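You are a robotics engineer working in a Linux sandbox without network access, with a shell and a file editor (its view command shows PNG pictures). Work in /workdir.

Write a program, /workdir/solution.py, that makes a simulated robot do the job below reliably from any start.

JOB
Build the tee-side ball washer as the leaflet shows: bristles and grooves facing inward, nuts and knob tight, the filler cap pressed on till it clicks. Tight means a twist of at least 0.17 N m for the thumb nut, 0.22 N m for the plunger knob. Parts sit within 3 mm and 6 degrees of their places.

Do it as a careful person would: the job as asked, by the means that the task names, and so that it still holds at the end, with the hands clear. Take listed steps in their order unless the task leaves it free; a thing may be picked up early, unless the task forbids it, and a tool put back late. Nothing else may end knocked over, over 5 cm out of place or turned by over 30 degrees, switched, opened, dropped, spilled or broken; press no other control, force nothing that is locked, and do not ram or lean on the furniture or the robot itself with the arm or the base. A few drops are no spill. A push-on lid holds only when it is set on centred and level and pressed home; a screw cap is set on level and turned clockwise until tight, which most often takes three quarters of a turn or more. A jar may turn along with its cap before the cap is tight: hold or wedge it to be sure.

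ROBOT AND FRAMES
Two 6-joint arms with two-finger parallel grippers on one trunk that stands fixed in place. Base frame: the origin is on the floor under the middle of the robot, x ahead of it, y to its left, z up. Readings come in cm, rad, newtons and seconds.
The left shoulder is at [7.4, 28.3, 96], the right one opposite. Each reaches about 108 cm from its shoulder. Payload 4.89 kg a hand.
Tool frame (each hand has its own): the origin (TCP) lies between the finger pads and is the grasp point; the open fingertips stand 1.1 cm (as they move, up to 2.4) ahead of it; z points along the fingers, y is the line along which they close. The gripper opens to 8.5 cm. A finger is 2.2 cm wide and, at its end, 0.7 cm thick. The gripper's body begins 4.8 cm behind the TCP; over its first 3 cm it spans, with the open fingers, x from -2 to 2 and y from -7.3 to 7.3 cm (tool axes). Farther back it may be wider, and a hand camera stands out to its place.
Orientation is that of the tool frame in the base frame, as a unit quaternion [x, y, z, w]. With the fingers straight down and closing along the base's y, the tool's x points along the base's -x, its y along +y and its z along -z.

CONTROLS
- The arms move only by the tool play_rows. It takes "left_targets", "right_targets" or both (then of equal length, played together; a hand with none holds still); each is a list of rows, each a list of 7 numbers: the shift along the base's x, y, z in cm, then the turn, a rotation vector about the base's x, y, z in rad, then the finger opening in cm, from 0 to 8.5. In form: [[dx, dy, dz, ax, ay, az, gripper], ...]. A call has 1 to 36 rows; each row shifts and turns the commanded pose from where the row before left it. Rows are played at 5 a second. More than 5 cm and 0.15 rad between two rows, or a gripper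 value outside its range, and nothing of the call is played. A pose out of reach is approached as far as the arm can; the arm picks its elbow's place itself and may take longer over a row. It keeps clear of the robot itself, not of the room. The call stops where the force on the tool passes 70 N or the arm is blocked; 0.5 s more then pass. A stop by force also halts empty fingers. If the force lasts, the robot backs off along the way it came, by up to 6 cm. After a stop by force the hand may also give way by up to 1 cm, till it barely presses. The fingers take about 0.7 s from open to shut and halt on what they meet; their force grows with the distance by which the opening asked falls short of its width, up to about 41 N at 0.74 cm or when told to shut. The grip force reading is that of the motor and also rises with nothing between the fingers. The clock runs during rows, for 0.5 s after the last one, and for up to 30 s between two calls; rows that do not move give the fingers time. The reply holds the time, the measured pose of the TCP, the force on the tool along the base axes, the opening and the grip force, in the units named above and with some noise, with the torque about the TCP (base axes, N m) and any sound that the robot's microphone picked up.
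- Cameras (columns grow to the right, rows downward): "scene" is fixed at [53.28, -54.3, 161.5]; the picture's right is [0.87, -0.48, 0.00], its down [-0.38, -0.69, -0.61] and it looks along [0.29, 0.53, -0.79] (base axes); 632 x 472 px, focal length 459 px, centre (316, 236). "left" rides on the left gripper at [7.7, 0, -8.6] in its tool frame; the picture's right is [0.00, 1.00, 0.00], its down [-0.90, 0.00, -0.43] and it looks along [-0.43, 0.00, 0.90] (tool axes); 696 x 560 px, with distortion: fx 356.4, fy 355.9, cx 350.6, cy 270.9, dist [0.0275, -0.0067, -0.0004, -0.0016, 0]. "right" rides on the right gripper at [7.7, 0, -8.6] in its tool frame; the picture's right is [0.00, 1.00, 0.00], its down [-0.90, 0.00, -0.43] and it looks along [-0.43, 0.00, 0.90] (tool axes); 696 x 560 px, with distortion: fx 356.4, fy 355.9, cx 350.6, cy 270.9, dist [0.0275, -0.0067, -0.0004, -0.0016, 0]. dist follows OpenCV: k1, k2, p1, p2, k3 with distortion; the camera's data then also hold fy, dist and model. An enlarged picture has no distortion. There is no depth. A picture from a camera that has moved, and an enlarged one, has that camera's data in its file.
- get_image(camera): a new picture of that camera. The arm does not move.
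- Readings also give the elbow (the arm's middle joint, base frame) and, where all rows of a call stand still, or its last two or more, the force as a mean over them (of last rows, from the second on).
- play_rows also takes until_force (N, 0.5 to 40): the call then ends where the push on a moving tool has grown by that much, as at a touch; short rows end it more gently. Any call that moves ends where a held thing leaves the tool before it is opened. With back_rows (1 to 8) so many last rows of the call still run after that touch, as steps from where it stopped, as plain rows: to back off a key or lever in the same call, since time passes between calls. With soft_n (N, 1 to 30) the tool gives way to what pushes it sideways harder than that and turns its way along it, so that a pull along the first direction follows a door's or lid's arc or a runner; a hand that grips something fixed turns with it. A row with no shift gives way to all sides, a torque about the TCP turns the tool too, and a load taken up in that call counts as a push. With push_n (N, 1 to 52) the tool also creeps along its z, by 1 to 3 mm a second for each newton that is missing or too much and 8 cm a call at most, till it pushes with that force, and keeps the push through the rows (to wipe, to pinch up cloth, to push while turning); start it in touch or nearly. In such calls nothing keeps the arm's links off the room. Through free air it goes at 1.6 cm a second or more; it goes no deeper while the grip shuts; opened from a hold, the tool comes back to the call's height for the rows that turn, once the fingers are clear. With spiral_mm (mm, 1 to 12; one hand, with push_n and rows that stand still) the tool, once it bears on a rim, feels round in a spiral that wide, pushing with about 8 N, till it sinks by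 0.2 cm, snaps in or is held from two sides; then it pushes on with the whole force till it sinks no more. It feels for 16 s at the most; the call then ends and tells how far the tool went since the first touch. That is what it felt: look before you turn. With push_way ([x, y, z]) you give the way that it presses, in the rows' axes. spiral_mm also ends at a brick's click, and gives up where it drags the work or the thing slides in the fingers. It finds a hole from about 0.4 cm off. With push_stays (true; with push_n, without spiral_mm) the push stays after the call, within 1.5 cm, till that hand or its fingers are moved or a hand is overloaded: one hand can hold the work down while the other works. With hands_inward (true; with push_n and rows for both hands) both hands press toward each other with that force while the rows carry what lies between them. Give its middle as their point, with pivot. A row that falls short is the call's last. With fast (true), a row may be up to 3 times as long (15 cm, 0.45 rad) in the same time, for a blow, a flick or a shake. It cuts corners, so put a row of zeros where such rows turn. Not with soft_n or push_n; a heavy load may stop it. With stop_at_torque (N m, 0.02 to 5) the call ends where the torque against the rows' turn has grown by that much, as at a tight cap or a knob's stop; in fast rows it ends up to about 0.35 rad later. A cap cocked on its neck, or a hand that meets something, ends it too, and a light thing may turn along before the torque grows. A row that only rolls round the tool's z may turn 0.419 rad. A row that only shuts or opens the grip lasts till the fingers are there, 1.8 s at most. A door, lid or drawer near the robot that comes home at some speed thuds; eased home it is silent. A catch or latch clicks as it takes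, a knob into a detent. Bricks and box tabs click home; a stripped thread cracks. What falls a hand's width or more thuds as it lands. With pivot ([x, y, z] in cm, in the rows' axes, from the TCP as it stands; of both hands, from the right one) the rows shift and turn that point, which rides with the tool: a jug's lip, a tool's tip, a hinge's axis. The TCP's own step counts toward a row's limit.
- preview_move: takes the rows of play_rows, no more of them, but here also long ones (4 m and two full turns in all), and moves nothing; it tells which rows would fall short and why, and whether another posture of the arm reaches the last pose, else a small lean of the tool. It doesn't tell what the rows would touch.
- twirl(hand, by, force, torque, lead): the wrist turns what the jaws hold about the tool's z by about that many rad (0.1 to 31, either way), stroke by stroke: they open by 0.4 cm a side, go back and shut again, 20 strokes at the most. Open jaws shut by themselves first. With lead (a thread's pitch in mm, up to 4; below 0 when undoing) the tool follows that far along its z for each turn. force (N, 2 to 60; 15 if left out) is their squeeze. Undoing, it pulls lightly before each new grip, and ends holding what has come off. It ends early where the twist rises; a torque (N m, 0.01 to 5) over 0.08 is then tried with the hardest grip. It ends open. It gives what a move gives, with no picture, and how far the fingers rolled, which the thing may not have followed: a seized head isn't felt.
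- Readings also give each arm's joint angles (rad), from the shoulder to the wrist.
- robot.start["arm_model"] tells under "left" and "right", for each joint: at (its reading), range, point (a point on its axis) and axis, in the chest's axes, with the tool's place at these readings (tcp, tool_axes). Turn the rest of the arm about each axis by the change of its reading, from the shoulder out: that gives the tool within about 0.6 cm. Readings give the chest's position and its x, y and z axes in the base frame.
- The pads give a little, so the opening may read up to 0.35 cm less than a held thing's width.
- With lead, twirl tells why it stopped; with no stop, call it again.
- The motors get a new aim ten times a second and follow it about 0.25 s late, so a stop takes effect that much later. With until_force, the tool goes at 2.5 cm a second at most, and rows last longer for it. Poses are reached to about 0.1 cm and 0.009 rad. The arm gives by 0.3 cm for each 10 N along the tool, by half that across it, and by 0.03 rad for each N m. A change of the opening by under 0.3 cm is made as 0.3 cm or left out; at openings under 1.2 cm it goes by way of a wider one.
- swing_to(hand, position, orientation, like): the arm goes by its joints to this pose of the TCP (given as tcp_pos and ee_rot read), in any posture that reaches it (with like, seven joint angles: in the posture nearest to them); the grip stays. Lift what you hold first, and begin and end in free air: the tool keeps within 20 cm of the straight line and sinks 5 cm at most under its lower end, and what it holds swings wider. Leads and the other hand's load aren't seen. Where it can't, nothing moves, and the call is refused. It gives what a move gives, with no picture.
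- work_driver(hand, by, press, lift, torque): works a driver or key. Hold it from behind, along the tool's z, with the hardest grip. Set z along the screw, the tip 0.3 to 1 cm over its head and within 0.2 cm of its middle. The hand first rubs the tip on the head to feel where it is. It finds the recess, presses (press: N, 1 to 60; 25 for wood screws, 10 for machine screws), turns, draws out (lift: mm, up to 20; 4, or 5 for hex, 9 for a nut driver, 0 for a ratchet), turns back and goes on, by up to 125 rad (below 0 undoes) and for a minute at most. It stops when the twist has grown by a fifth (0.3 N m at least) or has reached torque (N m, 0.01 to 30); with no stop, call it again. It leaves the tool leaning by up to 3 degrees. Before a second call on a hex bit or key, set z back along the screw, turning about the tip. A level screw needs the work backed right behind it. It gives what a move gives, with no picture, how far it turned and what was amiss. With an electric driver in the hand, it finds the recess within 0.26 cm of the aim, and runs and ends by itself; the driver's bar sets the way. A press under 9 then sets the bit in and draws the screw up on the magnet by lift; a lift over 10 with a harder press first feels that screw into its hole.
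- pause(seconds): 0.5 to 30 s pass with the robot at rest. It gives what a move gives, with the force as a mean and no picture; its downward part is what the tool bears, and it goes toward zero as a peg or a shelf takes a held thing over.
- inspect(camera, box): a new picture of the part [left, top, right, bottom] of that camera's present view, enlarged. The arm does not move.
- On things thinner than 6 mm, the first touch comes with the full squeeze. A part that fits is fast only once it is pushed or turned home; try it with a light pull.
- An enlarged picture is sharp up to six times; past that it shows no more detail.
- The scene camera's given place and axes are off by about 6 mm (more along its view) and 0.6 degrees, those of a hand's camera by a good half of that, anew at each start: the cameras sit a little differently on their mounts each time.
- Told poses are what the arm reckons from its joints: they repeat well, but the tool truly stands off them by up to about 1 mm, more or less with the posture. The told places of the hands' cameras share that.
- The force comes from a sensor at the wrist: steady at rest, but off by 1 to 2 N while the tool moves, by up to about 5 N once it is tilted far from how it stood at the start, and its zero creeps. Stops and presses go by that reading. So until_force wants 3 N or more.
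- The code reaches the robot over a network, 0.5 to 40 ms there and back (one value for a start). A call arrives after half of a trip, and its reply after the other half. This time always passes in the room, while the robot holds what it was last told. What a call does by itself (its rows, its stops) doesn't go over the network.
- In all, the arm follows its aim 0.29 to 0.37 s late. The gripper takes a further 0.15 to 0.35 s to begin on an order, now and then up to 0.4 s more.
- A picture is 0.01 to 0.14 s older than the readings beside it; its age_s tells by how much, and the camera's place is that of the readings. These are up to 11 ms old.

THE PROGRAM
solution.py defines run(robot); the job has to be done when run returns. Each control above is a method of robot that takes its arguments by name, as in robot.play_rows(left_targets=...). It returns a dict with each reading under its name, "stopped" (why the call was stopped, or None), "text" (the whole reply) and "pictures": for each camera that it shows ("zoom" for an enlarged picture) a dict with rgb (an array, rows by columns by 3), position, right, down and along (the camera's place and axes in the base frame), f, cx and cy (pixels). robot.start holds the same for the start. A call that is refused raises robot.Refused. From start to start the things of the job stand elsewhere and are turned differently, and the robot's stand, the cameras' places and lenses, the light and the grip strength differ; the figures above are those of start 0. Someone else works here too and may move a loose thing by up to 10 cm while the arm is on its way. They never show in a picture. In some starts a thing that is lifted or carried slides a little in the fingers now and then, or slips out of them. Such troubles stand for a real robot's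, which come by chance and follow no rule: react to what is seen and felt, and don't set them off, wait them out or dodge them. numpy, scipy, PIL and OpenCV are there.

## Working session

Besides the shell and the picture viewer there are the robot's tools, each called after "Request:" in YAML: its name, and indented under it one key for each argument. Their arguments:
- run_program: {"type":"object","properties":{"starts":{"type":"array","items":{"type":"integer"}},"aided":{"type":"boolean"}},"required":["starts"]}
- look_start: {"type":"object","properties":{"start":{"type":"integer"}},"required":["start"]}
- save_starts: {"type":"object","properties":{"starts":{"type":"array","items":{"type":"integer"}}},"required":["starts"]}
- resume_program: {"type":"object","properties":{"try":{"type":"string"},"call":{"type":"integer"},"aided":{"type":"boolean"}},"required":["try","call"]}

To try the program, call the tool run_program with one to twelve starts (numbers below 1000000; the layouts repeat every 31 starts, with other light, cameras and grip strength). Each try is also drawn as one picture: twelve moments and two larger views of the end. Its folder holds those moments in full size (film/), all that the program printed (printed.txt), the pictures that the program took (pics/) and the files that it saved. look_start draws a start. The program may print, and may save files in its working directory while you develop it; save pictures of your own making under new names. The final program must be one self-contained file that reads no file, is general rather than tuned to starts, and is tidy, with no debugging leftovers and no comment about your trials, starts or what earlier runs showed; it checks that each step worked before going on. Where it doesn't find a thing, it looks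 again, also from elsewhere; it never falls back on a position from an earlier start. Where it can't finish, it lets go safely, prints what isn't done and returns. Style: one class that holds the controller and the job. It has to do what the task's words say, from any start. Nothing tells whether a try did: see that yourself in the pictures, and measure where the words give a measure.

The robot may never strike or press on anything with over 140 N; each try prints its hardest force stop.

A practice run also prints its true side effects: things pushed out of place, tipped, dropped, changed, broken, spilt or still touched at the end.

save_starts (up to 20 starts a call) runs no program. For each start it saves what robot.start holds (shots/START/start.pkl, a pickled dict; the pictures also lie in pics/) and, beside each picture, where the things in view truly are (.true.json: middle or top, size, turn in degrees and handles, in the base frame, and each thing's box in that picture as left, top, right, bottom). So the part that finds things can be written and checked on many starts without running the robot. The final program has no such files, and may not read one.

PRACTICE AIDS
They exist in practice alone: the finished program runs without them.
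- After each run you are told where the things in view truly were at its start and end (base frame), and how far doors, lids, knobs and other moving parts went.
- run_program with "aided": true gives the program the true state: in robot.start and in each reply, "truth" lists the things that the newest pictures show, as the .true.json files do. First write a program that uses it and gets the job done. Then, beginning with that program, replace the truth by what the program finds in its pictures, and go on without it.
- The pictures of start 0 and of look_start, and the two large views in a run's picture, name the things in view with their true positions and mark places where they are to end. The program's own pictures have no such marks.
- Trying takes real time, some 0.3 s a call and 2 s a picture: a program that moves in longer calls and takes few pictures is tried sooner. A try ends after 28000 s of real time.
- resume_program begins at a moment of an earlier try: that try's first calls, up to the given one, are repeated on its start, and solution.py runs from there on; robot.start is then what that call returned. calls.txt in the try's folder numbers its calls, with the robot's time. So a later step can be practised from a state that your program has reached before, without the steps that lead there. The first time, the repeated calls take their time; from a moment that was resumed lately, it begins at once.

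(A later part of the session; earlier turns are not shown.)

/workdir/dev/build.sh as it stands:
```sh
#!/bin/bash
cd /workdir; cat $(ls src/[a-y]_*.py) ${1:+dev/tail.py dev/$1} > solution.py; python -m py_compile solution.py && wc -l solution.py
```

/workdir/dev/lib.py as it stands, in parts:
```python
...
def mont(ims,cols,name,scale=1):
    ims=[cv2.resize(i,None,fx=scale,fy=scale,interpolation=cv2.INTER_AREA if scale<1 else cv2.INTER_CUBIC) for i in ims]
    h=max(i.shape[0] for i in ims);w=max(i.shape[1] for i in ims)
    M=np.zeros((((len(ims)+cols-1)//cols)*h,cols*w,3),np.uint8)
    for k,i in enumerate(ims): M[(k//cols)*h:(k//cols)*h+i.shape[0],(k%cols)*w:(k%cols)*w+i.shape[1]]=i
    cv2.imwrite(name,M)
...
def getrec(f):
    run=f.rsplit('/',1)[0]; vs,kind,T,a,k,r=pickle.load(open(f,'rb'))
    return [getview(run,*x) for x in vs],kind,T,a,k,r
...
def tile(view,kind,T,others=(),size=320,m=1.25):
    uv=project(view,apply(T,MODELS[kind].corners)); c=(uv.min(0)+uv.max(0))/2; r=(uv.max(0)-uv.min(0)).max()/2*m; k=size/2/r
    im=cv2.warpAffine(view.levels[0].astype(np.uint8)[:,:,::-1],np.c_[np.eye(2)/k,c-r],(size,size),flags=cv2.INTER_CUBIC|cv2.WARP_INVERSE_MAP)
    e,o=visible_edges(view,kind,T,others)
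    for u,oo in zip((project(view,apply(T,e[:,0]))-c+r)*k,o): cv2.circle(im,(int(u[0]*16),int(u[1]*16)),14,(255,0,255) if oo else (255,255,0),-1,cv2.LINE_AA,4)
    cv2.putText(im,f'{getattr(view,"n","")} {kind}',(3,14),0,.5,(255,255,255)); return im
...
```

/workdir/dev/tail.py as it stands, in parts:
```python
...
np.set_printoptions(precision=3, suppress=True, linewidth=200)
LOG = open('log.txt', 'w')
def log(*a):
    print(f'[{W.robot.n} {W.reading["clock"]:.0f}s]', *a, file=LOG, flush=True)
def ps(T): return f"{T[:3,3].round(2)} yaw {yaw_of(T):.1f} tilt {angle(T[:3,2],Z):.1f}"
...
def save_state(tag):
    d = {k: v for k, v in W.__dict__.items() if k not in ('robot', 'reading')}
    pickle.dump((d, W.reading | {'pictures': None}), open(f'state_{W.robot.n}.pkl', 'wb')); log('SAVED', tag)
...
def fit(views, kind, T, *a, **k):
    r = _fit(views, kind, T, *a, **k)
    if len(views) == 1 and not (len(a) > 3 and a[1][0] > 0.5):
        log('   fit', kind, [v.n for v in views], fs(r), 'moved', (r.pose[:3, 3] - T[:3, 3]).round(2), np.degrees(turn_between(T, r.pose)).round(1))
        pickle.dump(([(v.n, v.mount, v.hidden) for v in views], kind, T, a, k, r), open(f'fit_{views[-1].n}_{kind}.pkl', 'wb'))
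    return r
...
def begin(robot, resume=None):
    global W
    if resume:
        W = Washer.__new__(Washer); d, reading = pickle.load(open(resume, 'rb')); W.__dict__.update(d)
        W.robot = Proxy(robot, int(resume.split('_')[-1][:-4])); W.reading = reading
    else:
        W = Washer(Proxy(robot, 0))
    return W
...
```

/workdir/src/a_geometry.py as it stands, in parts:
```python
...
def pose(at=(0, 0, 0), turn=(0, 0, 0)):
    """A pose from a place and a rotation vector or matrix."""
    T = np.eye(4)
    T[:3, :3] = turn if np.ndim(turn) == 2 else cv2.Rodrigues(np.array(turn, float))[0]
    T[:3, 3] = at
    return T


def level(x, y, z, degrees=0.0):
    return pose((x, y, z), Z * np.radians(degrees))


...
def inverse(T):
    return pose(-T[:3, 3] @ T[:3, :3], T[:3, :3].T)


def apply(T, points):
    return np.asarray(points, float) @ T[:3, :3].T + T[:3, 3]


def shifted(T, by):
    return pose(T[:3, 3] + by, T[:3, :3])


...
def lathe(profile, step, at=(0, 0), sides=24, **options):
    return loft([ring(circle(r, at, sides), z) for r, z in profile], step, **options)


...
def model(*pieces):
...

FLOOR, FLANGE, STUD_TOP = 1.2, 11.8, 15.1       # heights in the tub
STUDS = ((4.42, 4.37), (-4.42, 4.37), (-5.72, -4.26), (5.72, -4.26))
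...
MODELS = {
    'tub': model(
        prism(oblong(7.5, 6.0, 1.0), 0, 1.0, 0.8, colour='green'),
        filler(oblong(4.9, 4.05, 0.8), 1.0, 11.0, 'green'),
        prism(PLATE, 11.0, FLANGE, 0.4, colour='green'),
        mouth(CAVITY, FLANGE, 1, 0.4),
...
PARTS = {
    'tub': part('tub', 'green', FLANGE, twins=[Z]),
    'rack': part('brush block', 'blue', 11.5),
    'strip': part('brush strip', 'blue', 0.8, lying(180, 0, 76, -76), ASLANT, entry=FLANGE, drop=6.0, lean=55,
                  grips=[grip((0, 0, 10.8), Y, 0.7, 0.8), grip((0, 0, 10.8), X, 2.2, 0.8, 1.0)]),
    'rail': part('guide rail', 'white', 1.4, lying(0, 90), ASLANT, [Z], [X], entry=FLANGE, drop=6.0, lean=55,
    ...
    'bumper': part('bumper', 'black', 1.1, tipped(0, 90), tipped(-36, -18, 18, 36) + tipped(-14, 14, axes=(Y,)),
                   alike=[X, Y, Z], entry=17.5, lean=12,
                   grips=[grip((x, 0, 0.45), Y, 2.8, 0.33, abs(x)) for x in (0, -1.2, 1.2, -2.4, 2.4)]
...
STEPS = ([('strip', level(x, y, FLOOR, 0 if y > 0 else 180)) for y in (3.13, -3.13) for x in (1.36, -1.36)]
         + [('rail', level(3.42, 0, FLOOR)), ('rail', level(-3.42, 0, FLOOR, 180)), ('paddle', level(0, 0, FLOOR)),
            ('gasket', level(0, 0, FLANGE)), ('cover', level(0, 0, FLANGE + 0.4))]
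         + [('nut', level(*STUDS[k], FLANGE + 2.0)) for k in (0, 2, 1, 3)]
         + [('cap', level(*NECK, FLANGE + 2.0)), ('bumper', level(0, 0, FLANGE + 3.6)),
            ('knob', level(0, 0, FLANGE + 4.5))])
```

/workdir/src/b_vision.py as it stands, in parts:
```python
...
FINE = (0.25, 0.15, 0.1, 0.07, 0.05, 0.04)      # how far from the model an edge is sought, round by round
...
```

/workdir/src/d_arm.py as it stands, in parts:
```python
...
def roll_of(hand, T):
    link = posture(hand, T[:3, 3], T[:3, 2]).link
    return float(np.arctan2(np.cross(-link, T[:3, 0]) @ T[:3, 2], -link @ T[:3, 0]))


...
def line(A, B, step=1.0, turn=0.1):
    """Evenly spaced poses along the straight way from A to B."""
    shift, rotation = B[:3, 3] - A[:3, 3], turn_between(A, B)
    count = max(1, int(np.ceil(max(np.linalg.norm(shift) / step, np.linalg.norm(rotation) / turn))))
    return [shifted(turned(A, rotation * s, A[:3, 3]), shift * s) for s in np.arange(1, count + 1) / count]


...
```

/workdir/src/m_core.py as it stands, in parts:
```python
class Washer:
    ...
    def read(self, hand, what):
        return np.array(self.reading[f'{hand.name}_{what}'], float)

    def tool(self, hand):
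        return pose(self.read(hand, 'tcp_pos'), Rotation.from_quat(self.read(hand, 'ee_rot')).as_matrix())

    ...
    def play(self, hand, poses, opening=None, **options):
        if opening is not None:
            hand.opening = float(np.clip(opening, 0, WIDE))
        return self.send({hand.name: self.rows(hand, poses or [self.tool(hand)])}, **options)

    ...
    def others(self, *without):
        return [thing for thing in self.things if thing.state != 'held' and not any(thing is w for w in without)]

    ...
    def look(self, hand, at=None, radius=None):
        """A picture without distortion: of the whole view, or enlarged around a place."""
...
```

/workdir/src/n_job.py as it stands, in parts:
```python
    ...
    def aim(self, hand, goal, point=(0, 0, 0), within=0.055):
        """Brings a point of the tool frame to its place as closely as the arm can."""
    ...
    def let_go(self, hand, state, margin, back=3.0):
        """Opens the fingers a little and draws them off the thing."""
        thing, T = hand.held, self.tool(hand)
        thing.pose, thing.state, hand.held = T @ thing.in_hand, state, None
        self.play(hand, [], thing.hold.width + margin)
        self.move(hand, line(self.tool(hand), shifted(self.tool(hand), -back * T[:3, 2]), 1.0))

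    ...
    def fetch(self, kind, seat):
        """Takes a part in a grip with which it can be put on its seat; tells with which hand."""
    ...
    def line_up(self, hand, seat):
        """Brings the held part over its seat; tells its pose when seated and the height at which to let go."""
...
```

```bash
cd /workdir; sed -n '/SAVED near/,$p' runs/014_start12/log.txt | grep -v "SAVED\|until_force=7" | cut -c1-210 | awk '/STEP/{n++} n>=1' | grep -v "fit tub\|in_hand" | tail -75; echo; tail -14 runs/014_start0/log.txt | cut -c1-260
```

```text
[78 145s]    > rows l until_force=10 [71.92, 7.68, 88.94] F [-1.0, -2.3, 2.7] T [-0.14, 0.17, -0.02] op 0.67 gf 28.6 
[78 145s] height -0.013540531221650554
[81 148s]    fit strip [81] [71.98  7.65 75.54] yaw -74.2 tilt 0.8 found 1.00 n 39 cr 1.00 ev 0.35 ov 0.00 moved [ 0.02 -0.    0.34] [ 0.2 -0.8 -0.6]
[81 148s] STEP strip
[81 148s]   picks strip left tool [78.65 36.66 87.15] yaw -91.0 tilt 180.0 w 0.7 op 2.7 cost 1.7 then {'seat': '[66.72  3.27 75.2 ] yaw 106.4 tilt 0.0', 'height': 1.0, 'cost': 1.28} 0.1s
[83 154s]    fit strip [83] [78.87 36.69 74.61] yaw -90.7 tilt 0.8 found 1.00 n 55 cr 1.00 ev 0.49 ov 0.00 moved [0.21 0.03 0.01] [-0.  -0.8  0.3]
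[86 160s]   took strip [78.62, 36.7, 92.16] F [0.2, -0.2, 0.0] T [0.03, 0.04, 0.0] op 0.67 gf 29.0 
[87 160s]    fit strip [87] [78.84 36.73 79.6 ] yaw -90.6 tilt 0.9 found 1.00 n 37 cr 0.50 ev 0.31 ov 0.00 moved [ 0.11  0.01 -0.01] [ 0.2 -0.4  0. ]
[89 166s]    fit strip [89] [66.66  3.4  90.56] yaw 106.3 tilt 0.2 found 1.00 n 36 cr 1.00 ev 0.32 ov 0.00 moved [ 0.02  0.03 -0.01] [ 0.2 -0.  -0. ]
[95 174s]    > rows l until_force=5 [66.76, 3.21, 97.6] F [1.3, -0.5, 1.6] T [-0.25, 0.05, 0.0] op 0.67 gf 28.5 
[96 178s]    > rows l until_force=10 [66.75, 3.2, 88.84] F [0.0, -1.3, 0.9] T [-0.05, -0.05, 0.02] op 0.67 gf 28.6 
[96 178s] height 0.09883947033890195
[99 181s]    fit strip [99] [66.71  3.31 75.44] yaw 106.4 tilt 0.2 found 1.00 n 37 cr 1.00 ev 0.34 ov 0.00 moved [-0.01  0.01  0.24] [0.2 0.2 0.2]
[99 181s] STEP strip
[99 181s]   picks strip left tool [78.74 41.66 87.15] yaw -91.0 tilt 180.0 w 0.7 op 2.7 cost 1.7 then {'seat': '[65.96  5.91 75.2 ] yaw 106.1 tilt 0.0', 'height': 1.0, 'cost': 1.29} 0.1s
[101 188s]    fit strip [101] [78.95 41.71 74.61] yaw -90.4 tilt 0.8 found 1.00 n 55 cr 1.00 ev 0.49 ov 0.00 moved [0.21 0.05 0.01] [-0.  -0.8  0.6]
[104 193s]   took strip [78.75, 41.69, 92.18] F [0.1, -0.3, 0.2] T [0.04, 0.02, 0.0] op 0.67 gf 28.7 
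[105 193s]    fit strip [105] [78.97 41.72 79.6 ] yaw -90.2 tilt 0.9 found 1.00 n 37 cr 1.00 ev 0.33 ov 0.00 moved [0.08 0.03 0.  ] [ 0.  -0.2  0.1]
[107 200s]    fit strip [107] [65.91  5.93 90.63] yaw 106.1 tilt 0.5 found 1.00 n 37 cr 1.00 ev 0.33 ov 0.00 moved [ 0.02  0.04 -0.01] [-0.  -0.2  0. ]
[110 204s]    > rows l until_force=5 [66.02, 5.77, 97.72] F [0.4, -0.3, 1.1] T [-0.09, 0.06, 0.01] op 0.67 gf 29.0 
[111 209s]    > rows l until_force=10 [66.03, 5.8, 88.72] F [0.9, -1.0, 1.8] T [-0.07, 0.12, 0.02] op 0.67 gf 29.1 
[111 209s] height -0.059889244466432956
[114 212s]    fit strip [114] [65.98  5.92 75.56] yaw 105.5 tilt 0.1 found 1.00 n 39 cr 1.00 ev 0.35 ov 0.00 moved [0.01 0.01 0.36] [ 0.1 -0.1 -0.6]
[114 212s] STEP rail
[114 212s]   picks rail left tool [70.43 38.35 87.04] yaw 179.0 tilt 180.0 w 1.6 op 3.6 cost 1.5 then {'seat': '[70.31  2.18 75.2 ] yaw -73.9 tilt 0.0', 'height': 1.25, 'cost': 1.45} 0.3s
[116 216s]    fit rail [116] [70.39 38.32 74.6 ] yaw -91.0 tilt 0.2 found 1.00 n 69 cr 1.00 ev 0.63 ov 0.00 moved [-0.04 -0.02  0.  ] [ 0.2  0.  -0.1]
[119 222s]   took rail [70.39, 38.27, 92.01] F [-0.1, 0.4, -0.6] T [-0.05, -0.02, 0.0] op 1.6 gf 29.3 
[120 222s]    fit rail [120] [70.41 38.31 79.62] yaw -90.8 tilt 0.3 found 0.98 n 59 cr 1.00 ev 0.53 ov 0.00 moved [ 0.04 -0.03  0.02] [-0.2  0.1 -0. ]
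[122 226s]    fit rail [122] [70.21  2.22 90.64] yaw -73.9 tilt 0.3 found 0.97 n 59 cr 1.00 ev 0.52 ov 0.00 moved [-0.02 -0.01  0.01] [ 0.  -0.1  0.1]
[128 233s]    > rows l until_force=5 [70.1, 2.23, 97.51] F [0.8, 0.4, 0.3] T [-0.06, 0.12, 0.01] op 1.6 gf 29.5 
[129 238s]    > rows l until_force=10 [70.12, 2.18, 88.92] F [3.4, -2.1, 2.3] T [-0.07, -0.08, 0.08] op 1.6 gf 28.7 
[129 238s] height 0.07214349214372362
[132 241s]    fit rail [132] [70.23  2.2  75.56] yaw -73.6 tilt 0.3 found 1.00 n 52 cr 1.00 ev 0.49 ov 0.00 moved [-0.    0.01  0.36] [0.2 0.1 0.3]
[132 241s] STEP rail
[132 241s]   picks rail left tool [70.51 42.85 87.04] yaw -1.0 tilt 180.0 w 1.6 op 3.6 cost 1.9 then {'seat': '[68.35  8.76 75.2 ] yaw 106.0 tilt 0.0', 'height': 1.25, 'cost': 1.42} 0.5s
[134 248s]    fit rail [134] [70.44 42.85 74.6 ] yaw -91.2 tilt 0.1 found 0.99 n 69 cr 1.00 ev 0.62 ov 0.00 moved [-0.06  0.    0.  ] [-0.1  0.  -0.2]
[139 256s]   took rail [70.41, 42.81, 92.06] F [1.2, 0.0, -0.8] T [0.0, 0.17, 0.0] op 1.6 gf 28.7 
[140 256s]    fit rail [140] [70.45 42.87 79.6 ] yaw -91.2 tilt 0.4 found 0.99 n 73 cr 1.00 ev 0.64 ov 0.00 moved [0.06 0.06 0.01] [-0.2 -0.4 -0.4]
[142 263s]    fit rail [142] [68.46  8.76 90.62] yaw 105.9 tilt 0.4 found 1.00 n 58 cr 1.00 ev 0.53 ov 0.00 moved [0.   0.11 0.01] [ 0.1 -0.1 -0. ]
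[147 269s]    > rows l until_force=5 [68.37, 8.72, 97.52] F [0.2, -0.3, 1.1] T [0.0, 0.08, 0.02] op 1.6 gf 28.8 
[148 273s]    > rows l until_force=10 [68.38, 8.7, 88.9] F [-0.6, 0.3, 0.7] T [-0.06, -0.08, 0.01] op 1.6 gf 28.5 
[148 273s] height 0.0034367616335941875
[151 277s]    fit rail [151] [68.39  8.75 75.48] yaw 106.3 tilt 0.2 found 1.00 n 52 cr 1.00 ev 0.49 ov 0.00 moved [-0.    0.01  0.28] [0.2 0.  0.1]
[151 277s] STEP paddle
[151 277s]   picks paddle left tool [70.28 29.3  88.95] yaw 89.0 tilt 180.0 w 1.0 op 3.0 cost 0.5 then {'seat': '[69.34  5.46 75.2 ] yaw -73.8 tilt 0.0', 'height': 0.0, 'cost': 0.28} 0.0s
[153 282s]    fit paddle [153] [70.22 29.32 74.6 ] yaw -91.1 tilt 0.1 found 0.98 n 81 cr 1.00 ev 0.76 ov 0.00 moved [-0.06  0.02  0.  ] [ 0.1 -0.1 -0.2]
[159 292s]   took paddle [70.16, 29.29, 93.91] F [0.9, 1.0, -0.9] T [-0.15, 0.13, 0.0] op 1.01 gf 28.4 
[160 292s]    fit paddle [160] [70.23 29.29 79.62] yaw -91.1 tilt 0.4 found 0.95 n 76 cr 0.95 ev 0.65 ov 0.00 moved [ 0.09 -0.03  0.02] [-0.2 -0.5 -0. ]
[162 295s]    fit paddle [162] [69.41  5.43 90.57] yaw -73.4 tilt 0.5 found 0.93 n 72 cr 1.00 ev 0.61 ov 0.00 moved [ 0.02 -0.03  0.01] [-0.1 -0.1  0.4]
[168 303s]    > rows l until_force=5 [69.4, 5.5, 100.35] F [-0.2, 0.1, -0.7] T [-0.01, -0.02, 0.01] op 1.01 gf 29.0 
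[169 308s]    > rows l until_force=10 [69.43, 5.49, 89.74] F [-1.6, 1.1, 8.8] T [-0.01, 0.12, 0.03] op 1.01 gf 28.8 
[169 308s] height 0.28330802719450787
[172 312s]    fit paddle [172] [69.37  5.48 75.35] yaw -74.2 tilt 0.3 found 0.98 n 65 cr 1.00 ev 0.64 ov 0.00 moved [ 0.03 -0.    0.15] [-0.1 -0.3 -0.5]
[172 312s] STEP gasket
[177 321s]    recognise gasket [175, 177] [ 93.67 -12.69  74.98] yaw -124.5 tilt 7.2 found 0.82 n 327 cr 0.73 ev 1.04 ov 0.80 0.7s
[177 321s]   picks gasket right tool [ 88.74 -12.28  78.01] yaw -125.8 tilt 170.1 w 1.79 op 3.79 cost 4.9 then {'seat': '[69.33  5.49 85.8 ] yaw -73.8 tilt 0.0', 'height': 1.5, 'cost': 3.19} 0.7s
[179 327s]    fit gasket [179] [ 93.66 -12.73  75.  ] yaw -124.8 tilt 6.8 found 0.89 n 128 cr 0.98 ev 1.07 ov 0.00 moved [-0.01 -0.04  0.02] [-0.4 -0.4 -0.2]
[182 333s]   took gasket [88.67, -12.27, 80.47] F [0.1, 0.5, -0.2] T [-0.09, 0.06, 0.01] op 1.68 gf 28.6 
[183 333s]    fit gasket [183] [ 93.56 -12.74  77.46] yaw -125.1 tilt 7.0 found 0.94 n 112 cr 0.98 ev 1.04 ov 0.00 moved [-0.06 -0.02  0.02] [-0.2  0.1 -0.3]
[185 337s]    fit gasket [185] [68.01  9.92 92.98] yaw -73.7 tilt 0.3 found 0.94 n 112 cr 1.00 ev 1.05 ov 0.00 moved [0.   0.01 0.  ] [-0. -0. -0.]
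[190 344s]    > rows r until_force=5 [65.78, 1.63, 90.79] F [0.2, 0.6, 0.1] T [-0.14, 0.07, 0.03] op 1.68 gf 29.3 
[191 345s]    > rows r until_force=10 [65.75, 1.58, 89.68] F [0.0, 0.5, 0.1] T [-0.13, 0.03, 0.02] op 1.68 gf 29.1 
[191 345s] height -0.015540348141414029
[194 348s]    fit gasket [194] [69.36  5.38 85.86] yaw -73.9 tilt 0.2 found 0.87 n 126 cr 0.95 ev 0.94 ov 0.00 moved [ 0.01 -0.05  0.06] [ 0.1 -0.2  0.3]
[194 348s] STEP cover
[198 354s]    recognise cover [196, 198] [ 66.56 -13.61  73.99] yaw -86.6 tilt 0.5 found 0.87 n 431 cr 0.92 ev 1.73 ov 0.82 0.3s
[198 354s]   picks cover right tool [ 66.53 -13.6   77.29] yaw -176.6 tilt 179.5 w 7.58 op 8.5 cost 1.9 then {'seat': '[69.35  5.43 86.2 ] yaw -74.2 tilt 0.0', 'height': 0.0, 'cost': 0.06} 0.3s
[200 357s]    fit cover [200] [ 66.61 -13.59  73.99] yaw -86.7 tilt 0.3 found 0.86 n 201 cr 0.94 ev 1.66 ov 0.00 moved [0.05 0.01 0.  ] [-0.1  0.3 -0.1]
[204 364s]   took cover [66.6, -13.57, 79.74] F [-0.3, 0.4, -2.1] T [-0.07, -0.02, -0.01] op 7.59 gf 28.3 
[205 364s]    fit cover [205] [ 66.57 -13.51  76.49] yaw -86.8 tilt 0.2 found 0.92 n 185 cr 0.91 ev 1.75 ov 0.00 moved [-0.01  0.08  0.01] [ 0.2  0.1 -0.2]
[207 368s]    fit cover [207] [74.69  6.96 93.03] yaw -74.5 tilt 0.3 found 0.88 n 191 cr 0.91 ev 1.65 ov 0.00 moved [-0.01 -0.02 -0.  ] [ 0. -0. -0.]
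[212 375s]    > rows r until_force=5 [69.35, 5.55, 91.87] F [0.1, 0.6, -1.4] T [-0.09, 0.04, 0.01] op 7.59 gf 28.8 
[213 376s]    > rows r until_force=10 [69.4, 5.56, 89.45] F [-0.4, 0.4, -1.1] T [-0.02, -0.06, 0.01] op 7.59 gf 28.1 
[213 376s] height 0.011028395710084737
[216 379s]    fit cover [216] [69.33  5.59 86.2 ] yaw -73.6 tilt 0.2 found 0.84 n 185 cr 0.93 ev 1.35 ov 0.00 moved [-0.01  0.   -0.  ] [-0.1 -0.1  0.4]

    way=w.line_up(hand,seat)
  File "solution.py", line 1532, in line_up
    self.travel(hand, drawn_in(hand, shifted(hover, Z * top - aside * unit(hover[:3, 0] * (1, 1, 0)))))
    ~~~~~~~~~~~^^^^^^^^^^^^^^^^^^^^^^^^^^^^^^^^^^^^^^^^^^^^^^^^^^^^^^^^^^^^^^^^^^^^^^^^^^^^^^^^^^^^^^^^
  File "solution.py", line 1107, in travel
    self.go(hand, goal, opening)
    ~~~~~~~^^^^^^^^^^^^^^^^^^^^^
  File "solution.py", line 1111, in go
    self.move(hand, self.route(hand, goal, opening) + [goal], opening)
    ~~~~~~~~~^^^^^^^^^^^^^^^^^^^^^^^^^^^^^^^^^^^^^^^^^^^^^^^^^^^^^^^^^
  File "solution.py", line 1067, in move
    raise RuntimeError(stopped)
RuntimeError: stopped in row 13 (left hand): the held thing left the tool; the commanded pose is now the measured one
```

```bash
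cd /workdir; sed -i 's/FLOOR, FLANGE, STUD_TOP = 1.2,/FLOOR, FLANGE, STUD_TOP = 1.4,/' src/a_geometry.py; ls runs/014_start12/state*; grep -n "^ *21[4-6] " runs/014_start12/calls.txt
cat > dev/x3.py <<'E'
def run(robot):
    w=begin(robot,'/workdir/runs/014_start12/state_216.pkl')
    try:
        for kind,seat in STEPS[9:10]:
            log('STEP',kind)
            hand=w.fetch(kind,seat); save_state('fetched')
            way=w.line_up(hand,seat); thing=hand.held
            home=way.seat@inverse(thing.in_hand)
            w.aim(hand,shifted(home,Z*1.7),thing.in_hand[:3,3]); save_state('aimed')
            T=w.tool(hand); log('home',home[:3,3],T[:3,3])
            w.play(hand,line(T,shifted(T,-Z*1.9),0.1),until_force=4)
            log('above seat',w.tool(hand)[2,3]-home[2,3]); save_state('touch')
            w.look(hand,apply(w.tool(hand),thing.in_hand[:3,3]),3)
            for i in range(4):
                w.reading=w.robot.twirl(hand=hand.name,by=12.5,force=15,torque=0.25,lead=1.0)
                log('above seat',w.tool(hand)[2,3]-home[2,3], roll_of(hand,w.tool(hand)))
                v=w.look(hand,apply(w.tool(hand),thing.in_hand[:3,3]),3)
                fit([v],'nut',shifted(way.seat,Z*(w.tool(hand)[2,3]-home[2,3])),(.03,.03,.5,.01,.01,.01),(0.6,0.4)+FINE,w.others())
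                if w.reading['stopped']: break
            save_state('twirled')
    except Exception: log(traceback.format_exc())
E
dev/build.sh x3.py
```

```text
runs/014_start12/state_104.pkl
runs/014_start12/state_114.pkl
runs/014_start12/state_119.pkl
runs/014_start12/state_132.pkl
runs/014_start12/state_139.pkl
runs/014_start12/state_151.pkl
runs/014_start12/state_159.pkl
runs/014_start12/state_172.pkl
runs/014_start12/state_182.pkl
runs/014_start12/state_194.pkl
runs/014_start12/state_204.pkl
runs/014_start12/state_216.pkl
runs/014_start12/state_32.pkl
runs/014_start12/state_49.pkl
runs/014_start12/state_54.pkl
runs/014_start12/state_66.pkl
runs/014_start12/state_71.pkl
runs/014_start12/state_81.pkl
runs/014_start12/state_86.pkl
runs/014_start12/state_99.pkl
214:214 377.7 s play_rows
215:215 379.3 s play_rows
216:216 379.3 s inspect
1663 solution.py
```

Request:
resume_program:
  try: "014_start12"
  call: 216

```text
start 12: the program ran to its end; ended at 578 s after 24 calls; force stops 0; side effects: none; picture: runs/015_start12/film.png
truly, at the start (base frame, cm): washer tub middle [74.4, 4.7, 81.5], turned -71.0 degrees; brush strip middle [78.1, 41.7, 80.4], turned -91.0 degrees; brush strip middle [78.0, 36.7, 80.4], turned -91.0 degrees; brush strip middle [77.9, 31.7, 80.4], turned -91.0 degrees; brush strip middle [77.8, 26.7, 80.4], turned -91.0 degrees; guide rail middle [70.5, 42.8, 80.4], turned -91.0 degrees; guide rail middle [70.4, 38.3, 80.4], turned -91.0 degrees; ball paddle middle [70.2, 29.3, 82.8], turned -91.0 degrees; lid gasket middle [93.7, -12.8, 75.2], turned -124.0 degrees; washer cover middle [66.6, -13.7, 75.6], turned -86.0 degrees; splash bumper middle [82.4, -44.4, 74.4], turned 14.0 degrees; thumb nut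 middle [89.3, -29.8, 75.5], turned -123.0 degrees; thumb nut middle [92.7, -24.7, 74.8], turned 129.0 degrees; thumb nut middle [72.4, -37.2, 75.5], turned 175.0 degrees; thumb nut middle [62.4, -30.8, 74.5], turned 110.0 degrees; plunger knob middle [94.2, -42.5, 76.0], turned -31.0 degrees
truly, at the end (base frame, cm): washer tub middle [69.3, 5.4, 81.5], turned -74.0 degrees; brush strip middle [66.7, 6.0, 81.2], turned 106.0 degrees; brush strip middle [67.5, 3.5, 81.2], turned 106.0 degrees; brush strip middle [71.2, 7.3, 81.2], turned -74.0 degrees; brush strip middle [71.9, 4.8, 81.2], turned -73.0 degrees; guide rail middle [68.4, 8.7, 81.2], turned 106.0 degrees; guide rail middle [70.3, 2.2, 81.2], turned -73.0 degrees; ball paddle middle [69.3, 5.5, 83.6], turned -74.0 degrees; lid gasket middle [69.3, 5.3, 86.0], turned -73.0 degrees; washer cover middle [69.3, 5.5, 87.8], turned -73.0 degrees; splash bumper middle [82.4, -44.4, 74.4], turned 14.0 degrees; thumb nut middle [74.8, 2.4, 88.3], turned -101.0 degrees; thumb nut middle [92.7, -24.7, 74.8], turned 129.0 degrees; thumb nut middle [72.4, -37.2, 75.5], turned 175.0 degrees; thumb nut middle [62.4, -30.8, 74.5], turned 110.0 degrees; plunger knob middle [94.2, -42.5, 76.0], turned -31.0 degrees
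```

```bash
cd /workdir; cut -c1-620 runs/015_start12/log.txt; ls runs/015_start12/pics | tail -30 | tr '\n' ' '; tail -12 runs/015_start12/calls.txt
```

```text
[216 379s] STEP nut
[220 388s]    recognise nut [218, 220] [ 89.28 -29.62  74.97] yaw 0.2 tilt 1.0 found 0.98 n 128 cr 1.00 ev 0.63 ov 0.88 0.2s
[220 388s]   picks nut right tool [ 89.28 -29.67  77.75] yaw -179.8 tilt 179.0 w 2.28 op 4.279999999999999 cost 1.3 then {'seat': '[74.76  2.55 87.8 ] yaw 31.0 tilt 0.0', 'height': 0.0, 'cost': 0.6} 1.3s
[222 393s]    fit nut [222] [ 89.32 -29.66  74.97] yaw 0.1 tilt 0.8 found 0.83 n 64 cr 1.00 ev 0.47 ov 0.00 moved [ 0.05 -0.04 -0.  ] [-0.2  0.  -0. ]
[223 396s]    > rows r until_force=7 [89.32, -29.69, 77.79] F [0.1, 0.5, 0.6] T [-0.08, 0.03, 0.01] op 4.37 gf 0.0 
[225 399s]   took nut [89.3, -29.68, 80.25] F [0.0, 0.9, -0.2] T [-0.14, 0.03, -0.01] op 2.24 gf 28.5 
[225 399s] SAVED fetched
[226 399s]    fit nut [226] [ 89.33 -29.57  77.4 ] yaw 0.1 tilt 0.8 found 0.92 n 52 cr 0.96 ev 0.47 ov 0.00 moved [ 0.03  0.07 -0.02] [-0.2 -0.4 -0. ]
[226 399s]   in_hand [-0.022  0.072  2.847] [  0.3   0.2 -57.3] op 2.24
[228 402s]    fit nut [228] [75.78  3.17 92.97] yaw 30.7 tilt 0.4 found 0.96 n 45 cr 0.93 ev 0.44 ov 0.00 moved [ 0.03  0.   -0.02] [ 0.  -0.4 -0. ]
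[228 402s]   in_hand [-0.047  0.06   2.865] [  0.6   0.3 -57.3] op 2.24
[229 402s]    fit tub [229] [69.35  5.64 73.97] yaw -74.1 tilt 0.1 found 0.89 n 84 cr 0.00 ev 0.55 ov 0.00 moved [ 0.01  0.05 -0.03] [ 0.1  0.  -0.1]
[230 403s] SAVED aimed
[230 403s] home [74.8    2.472 90.622] [74.84  2.47 92.36]
[231 407s]    > rows r until_force=4 [74.84, 2.54, 91.2] F [0.0, 0.4, 0.9] T [-0.09, -0.03, -0.02] op 2.21 gf 29.4 stopped in row 18 TOUCH 
[231 407s] above seat 0.5777258885671017
[231 407s] SAVED touch
[233 459s]    > twirl r by=12.5 force=15 torque=0.25 lead=1.0 [74.81, 2.5, 91.04] F [-0.1, 0.5, 0.2] T [-0.08, 0.01, 0.01] op 3.36 gf 0.0 fingers rolled: 12.497 | strokes: 6
[233 459s] above seat 0.41772588856710513 -0.205091798390754
[234 459s]    fit nut [234] [74.77  2.56 88.2 ] yaw 30.9 tilt 0.1 found 0.88 n 64 cr 0.97 ev 0.52 ov 0.00 moved [0.   0.01 0.03] [-0.1  0.1  0. ]
[235 511s]    > twirl r by=12.5 force=15 torque=0.25 lead=1.0 [74.85, 2.56, 90.82] F [0.1, 0.6, 0.5] T [-0.1, 0.04, 0.01] op 3.25 gf 0.0 fingers rolled: 12.497 | strokes: 6
[235 511s] above seat 0.19772588856709206 -0.2647686217498555
[236 511s]    fit nut [236] [74.78  2.56 87.99] yaw 30.9 tilt 0.2 found 0.83 n 63 cr 1.00 ev 0.47 ov 0.00 moved [0.01 0.   0.04] [-0.1  0.1 -0. ]
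[237 564s]    > twirl r by=12.5 force=15 torque=0.25 lead=1.0 [74.79, 2.52, 90.49] F [-0.2, 0.0, 0.0] T [-0.02, 0.0, 0.02] op 3.25 gf 0.0 fingers rolled: 12.497 | strokes: 6
[237 564s] above seat -0.13227411143290624 -0.3330686132558194
[238 564s]    fit nut [238] [74.78  2.56 87.81] yaw 30.9 tilt 0.1 found 0.91 n 64 cr 1.00 ev 0.51 ov 0.00 moved [0.01 0.01 0.19] [-0.1  0.   0. ]
[239 578s]    > twirl r by=12.5 force=15 torque=0.25 lead=1.0 [74.79, 2.52, 90.48] F [0.2, 0.3, 0.5] T [-0.06, 0.06, 0.01] op 3.25 gf 0.0 fingers rolled: 0.314 | strokes: 2 | stopped: the twist at the wrist rose to the torque asked for
[239 578s] above seat -0.14227411143289714 0.18499271499615585
[240 578s]    fit nut [240] [74.78  2.56 87.81] yaw 30.9 tilt 0.2 found 0.86 n 56 cr 1.00 ev 0.41 ov 0.00 moved [0.01 0.   0.19] [-0.1  0.1 -0. ]
[240 578s] SAVED twirled
254_zoom.json 254_zoom.png 256_zoom.json 256_zoom.png 258_zoom.json 258_zoom.png 260_zoom.json 260_zoom.png 265_zoom.json 265_zoom.png 267_zoom.json 267_zoom.png 268_zoom.json 268_zoom.png 271_zoom.json 271_zoom.png 274_zoom.json 274_zoom.png 277_zoom.json 277_zoom.png 280_zoom.json 280_zoom.png 282_zoom.json 282_zoom.png 229 401.7 s inspect
230 403.0 s play_rows
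231 407.0 s play_rows
232 407.1 s inspect
233 459.1 s twirl
234 459.1 s inspect
235 511.0 s twirl
236 511.0 s inspect
237 564.5 s twirl
238 564.5 s inspect
239 578.0 s twirl
240 578.0 s inspect
```

```bash
cd /workdir; python - <<'E'
p='src/a_geometry.py'; s=open(p).read()
s=s.replace("('bumper', level(0, 0, FLANGE + 3.6))","('bumper', level(0, 0, FLOOR + 14.1))").replace("('knob', level(0, 0, FLANGE + 4.5))","('knob', level(0, 0, FLOOR + 15.0))")
s=s.replace("entry=17.5","entry=FLOOR + 16.3")
open(p,'w').write(s)
p='dev/tail.py'; s=open(p).read()
s=s.replace("""print(f'[{W.robot.n} {W.reading["clock"]:.0f}s]'""","""print(f'[{W.robot.n} {W.reading["clock"]:.0f}s/{time.time()-T0:.0f}]'""").replace("LOG = open","T0 = time.time()\nLOG = open")
open(p,'w').write(s)
E
cat > dev/x4.py <<'E'
def show(w,hand,kind,T):
    v=w.look(hand,apply(T,MODELS[kind].middle),MODELS[kind].radius+1)
    r=fit([v],kind,T,(.05,.05,.5,.02,.02,.2),(0.6,0.4)+FINE,w.others(*[t for t in w.things if t.kind==kind]))
    log('truth',[t for t in w.robot.truth if any(k in t['name'] for k in ('nut','cap','bumper','knob')) and t['centre'][2]>80] if isinstance(w.robot.truth,list) else str(w.robot.truth)[:1500])
def run(robot):
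    w=begin(robot,'/workdir/runs/015_start12/state_240.pkl')
    try:
        w.let_go(w.right,'fitted',1.0,4)
        for t in w.things:
            if t.kind=='paddle': t.pose=w.tub.pose@STEPS[6][1]
        for kind,seat in STEPS[13:]:
            log('STEP',kind)
            hand=w.fetch(kind,seat); save_state('fetched')
            way=w.line_up(hand,seat); thing=hand.held
            home=way.seat@inverse(thing.in_hand); rise=PARTS[kind].entry-seat[2,3]
            w.aim(hand,shifted(home,Z*(rise+.4)),thing.in_hand[:3,3]); save_state('aimed')
            T=w.tool(hand); log('home',home[:3,3],T[:3,3])
            w.play(hand,line(T,shifted(T,-Z*(rise+.7)),0.1),until_force=4)
            log('above seat',w.tool(hand)[2,3]-home[2,3]); save_state('touch')
            if kind=='cap':
                for f in (10,20,30,40):
                    T=w.tool(hand)
                    w.play(hand,line(T,shifted(T,-Z*(f/25+.5)),0.1),until_force=f)
                    log('above seat',w.tool(hand)[2,3]-home[2,3],{k:v for k,v in w.reading.items() if not k.startswith(('left','right','chest','text','truth','pic'))})
                    if 'click' in w.reading['text']: break
            if kind=='knob':
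                for i in range(8):
                    w.reading=w.robot.twirl(hand=hand.name,by=12.5,force=15,torque=0.3,lead=1.25)
                    log('above seat',w.tool(hand)[2,3]-home[2,3], roll_of(hand,w.tool(hand)))
                    show(w,hand,kind,shifted(way.seat,Z*(w.tool(hand)[2,3]-home[2,3])))
                    if w.reading['stopped']: break
            w.let_go(hand,'fitted',1.0,4)
            show(w,hand,kind,thing.pose)
            save_state('done')
    except Exception: log(traceback.format_exc())
E
dev/build.sh x4.py
```

```text
1678 solution.py
```

Request:
resume_program:
  try: "015_start12"
  call: 240
  aided: true

```text
start 12: the program ran to its end; ended at 591 s after 8 calls; force stops 0; side effects: none; picture: runs/016_start12/film.png
truly, at the start (base frame, cm): washer tub middle [74.4, 4.7, 81.5], turned -71.0 degrees; brush strip middle [78.1, 41.7, 80.4], turned -91.0 degrees; brush strip middle [78.0, 36.7, 80.4], turned -91.0 degrees; brush strip middle [77.9, 31.7, 80.4], turned -91.0 degrees; brush strip middle [77.8, 26.7, 80.4], turned -91.0 degrees; guide rail middle [70.5, 42.8, 80.4], turned -91.0 degrees; guide rail middle [70.4, 38.3, 80.4], turned -91.0 degrees; ball paddle middle [70.2, 29.3, 82.8], turned -91.0 degrees; lid gasket middle [93.7, -12.8, 75.2], turned -124.0 degrees; washer cover middle [66.6, -13.7, 75.6], turned -86.0 degrees; splash bumper middle [82.4, -44.4, 74.4], turned 14.0 degrees; thumb nut middle [89.3, -29.8, 75.5], turned -123.0 degrees; thumb nut middle [92.7, -24.7, 74.8], turned 129.0 degrees; thumb nut middle [72.4, -37.2, 75.5], turned 175.0 degrees; thumb nut middle [62.4, -30.8, 74.5], turned 110.0 degrees; plunger knob middle [94.2, -42.5, 76.0], turned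 -31.0 degrees
truly, at the end (base frame, cm): washer tub middle [69.3, 5.4, 81.5], turned -74.0 degrees; ball paddle middle [69.3, 5.5, 83.6], turned -74.0 degrees; lid gasket middle [69.3, 5.3, 86.0], turned -73.0 degrees; washer cover middle [69.3, 5.5, 87.8], turned -73.0 degrees; splash bumper middle [82.4, -44.4, 74.4], turned 14.0 degrees; thumb nut middle [74.8, 2.4, 88.3], turned -101.0 degrees; thumb nut middle [92.7, -24.7, 74.8], turned 129.0 degrees; thumb nut middle [72.4, -37.2, 75.5], turned 175.0 degrees; thumb nut middle [62.4, -30.8, 74.5], turned 110.0 degrees; plunger knob middle [94.2, -42.5, 76.0], turned -31.0 degrees; filler cap middle [66.7, -43.2, 74.6], turned -49.0 degrees; parts board middle [79.3, -31.0, 74.5], turned -91.0 degrees; gasket rest middle [87.5, -14.5, 74.6], turned -90.0 degrees; brush block middle [74.3, 34.2, 76.0], turned -91.0 degrees
```

```bash
cd /workdir; cut -c1-420 runs/016_start12/log.txt; cat > dev/v9.py <<'E'
exec(open('/workdir/dev/lib.py').read())
ims=[]
for f in sys.argv[1:]:
    V,kind,T,a,k,r=getrec(f)
    for v in V: ims.append(tile(v,kind,r.pose,size=400,m=1.5))
mont(ims,min(4,len(ims)),'pics/m.png')
E
python dev/v9.py runs/016_start12/rec*pkl runs/016_start12/fit*pkl
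```

```text
[242 580s/315] STEP cap
[246 587s/321]    recognise cap [244, 246] [ 66.72 -43.38  74.13] yaw -140.7 tilt 9.4 found 0.63 n 116 cr 0.78 ev 0.17 ov 0.55 0.4s
[246 587s/321]   picks cap right tool [ 66.77 -42.93  76.88] yaw 173.3 tilt 170.6 w 2.4 op 4.4 cost 1.3 then {'seat': '[65.92  4.64 87.8 ] yaw -104.1 tilt 0.0', 'height': 0.0, 'cost': 0.47} 0.5s
[248 591s/324]    fit cap [248] [ 66.58 -43.22  74.12] yaw -140.7 tilt 9.6 found 0.48 n 58 cr 0.39 ev -0.03 ov 0.00 moved [-0.13  0.16 -0.  ] [-0.1 -0.   0.1]
[248 591s/324]    EXC in take RuntimeError('the filler cap is not where it was')
[248 591s/324] Traceback (most recent call last):
  File "solution.py", line 1656, in run
    hand=w.fetch(kind,seat); save_state('fetched')
  File "solution.py", line 1512, in fetch
    self.take(thing, pick)
    ~~~~~~~~~^^^^^^^^^^^^^
  File "solution.py", line 1600, in g
    try: r = f(self, *a, **k)
             ~^^^^^^^^^^^^^^^
  File "solution.py", line 1316, in take
    raise RuntimeError(f'the {name} is not where it was')
RuntimeError: the filler cap is not where it was
```

View /workdir/pics/m.png

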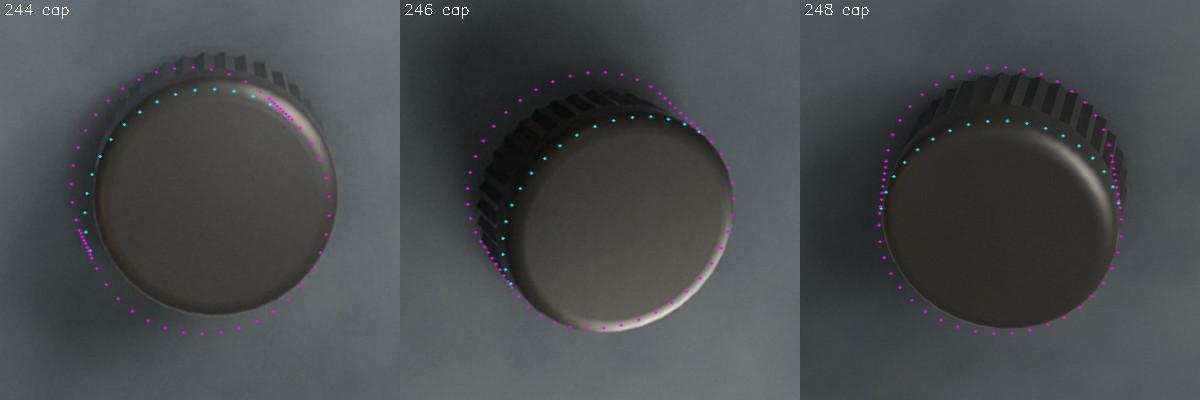

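```bash
cd /workdir; grep -h -o '"name": "filler cap"[^}]*' shots/*/pics/*.true.json | head -2; cat > dev/v10.py <<'E'
exec(open('/workdir/dev/lib.py').read())
V,kind,T,a,k,r=getrec('runs/016_start12/rec_246_cap.pkl'); V2=getrec('runs/016_start12/fit_248_cap.pkl')[0]; V2[0].mount=V[0].mount; V=V+V2
def capm(r0,h1,r1,h2,r2,h3): return model(lathe([(r0,0),(r0,h1)],0.15,sides=40,colour='black',ends=(True,False)),lathe([(r1,h1),(r1,h2),((r1+r2)/2+.2*(r1-r2),(h2+h3)/2+.2*(h3-h2)),(r2,h3)],0.15,sides=40,colour='black',ends=(False,True)))
res=[]
for r0 in (1.17,1.2):
 for h1 in (0.7,0.9):
  for r1 in (1.1,1.14,1.17):
   for h3 in (1.1,1.2,1.3):
    for d in (0.12,0.2):
      p=(r0,h1,r1,h3-d,r1-d,h3); MODELS['cap']=capm(*p)
      x=fit(V,'cap',level(66.7,-43.15,74),(.3,.3,.03,1e-5,1e-5,1e-5),FINE); res.append((x.found,x.gap,p,x.pose))
res.sort(key=lambda x:x[1])
for x in res[:8]: print(round(x[0],2),round(x[1],4),np.round(x[2],2),x[3][:3,3])
MODELS['cap']=capm(*res[0][2]); ims=[]
for v in V:
    v.levels[0]=(v.levels[0]*2.2).clip(0,255); ims.append(tile(v,'cap',res[0][3],size=480,m=1.2))
mont(ims,3,'pics/m.png')
E
python dev/v10.py
```

```text
"name": "filler cap", "centre": [67.1, -19.1, 75.6], "size": [2.4, 2.4, 1.3], "yaw": -173.0, "tilt": 0, "foot_top_z": [75.0, 76.3]
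"name": "filler cap", "centre": [67.1, -19.1, 75.6], "size": [2.4, 2.4, 1.3], "yaw": -173.0, "tilt": 0, "foot_top_z": [75.0, 76.3], "box": [320, 206, 343, 231]
0.72 0.0091 [1.17 0.9  1.14 1.08 1.02 1.2 ] [ 66.698 -43.057  74.018]
0.85 0.0091 [1.17 0.9  1.17 1.08 1.05 1.2 ] [ 66.71  -43.069  74.042]
0.75 0.0095 [1.17 0.7  1.14 0.98 1.02 1.1 ] [ 66.687 -43.062  74.01 ]
0.75 0.0095 [1.17 0.7  1.14 1.08 1.02 1.2 ] [ 66.699 -43.056  74.017]
0.84 0.0095 [1.17 0.7  1.17 1.08 1.05 1.2 ] [ 66.709 -43.069  74.043]
0.76 0.0095 [1.17 0.7  1.14 1.   0.94 1.2 ] [ 66.685 -43.062  74.011]
0.75 0.0095 [1.17 0.9  1.17 1.   0.97 1.2 ] [ 66.69  -43.062  74.014]
0.95 0.0096 [1.17 0.9  1.17 1.18 1.05 1.3 ] [ 66.688 -43.066  74.013]
```

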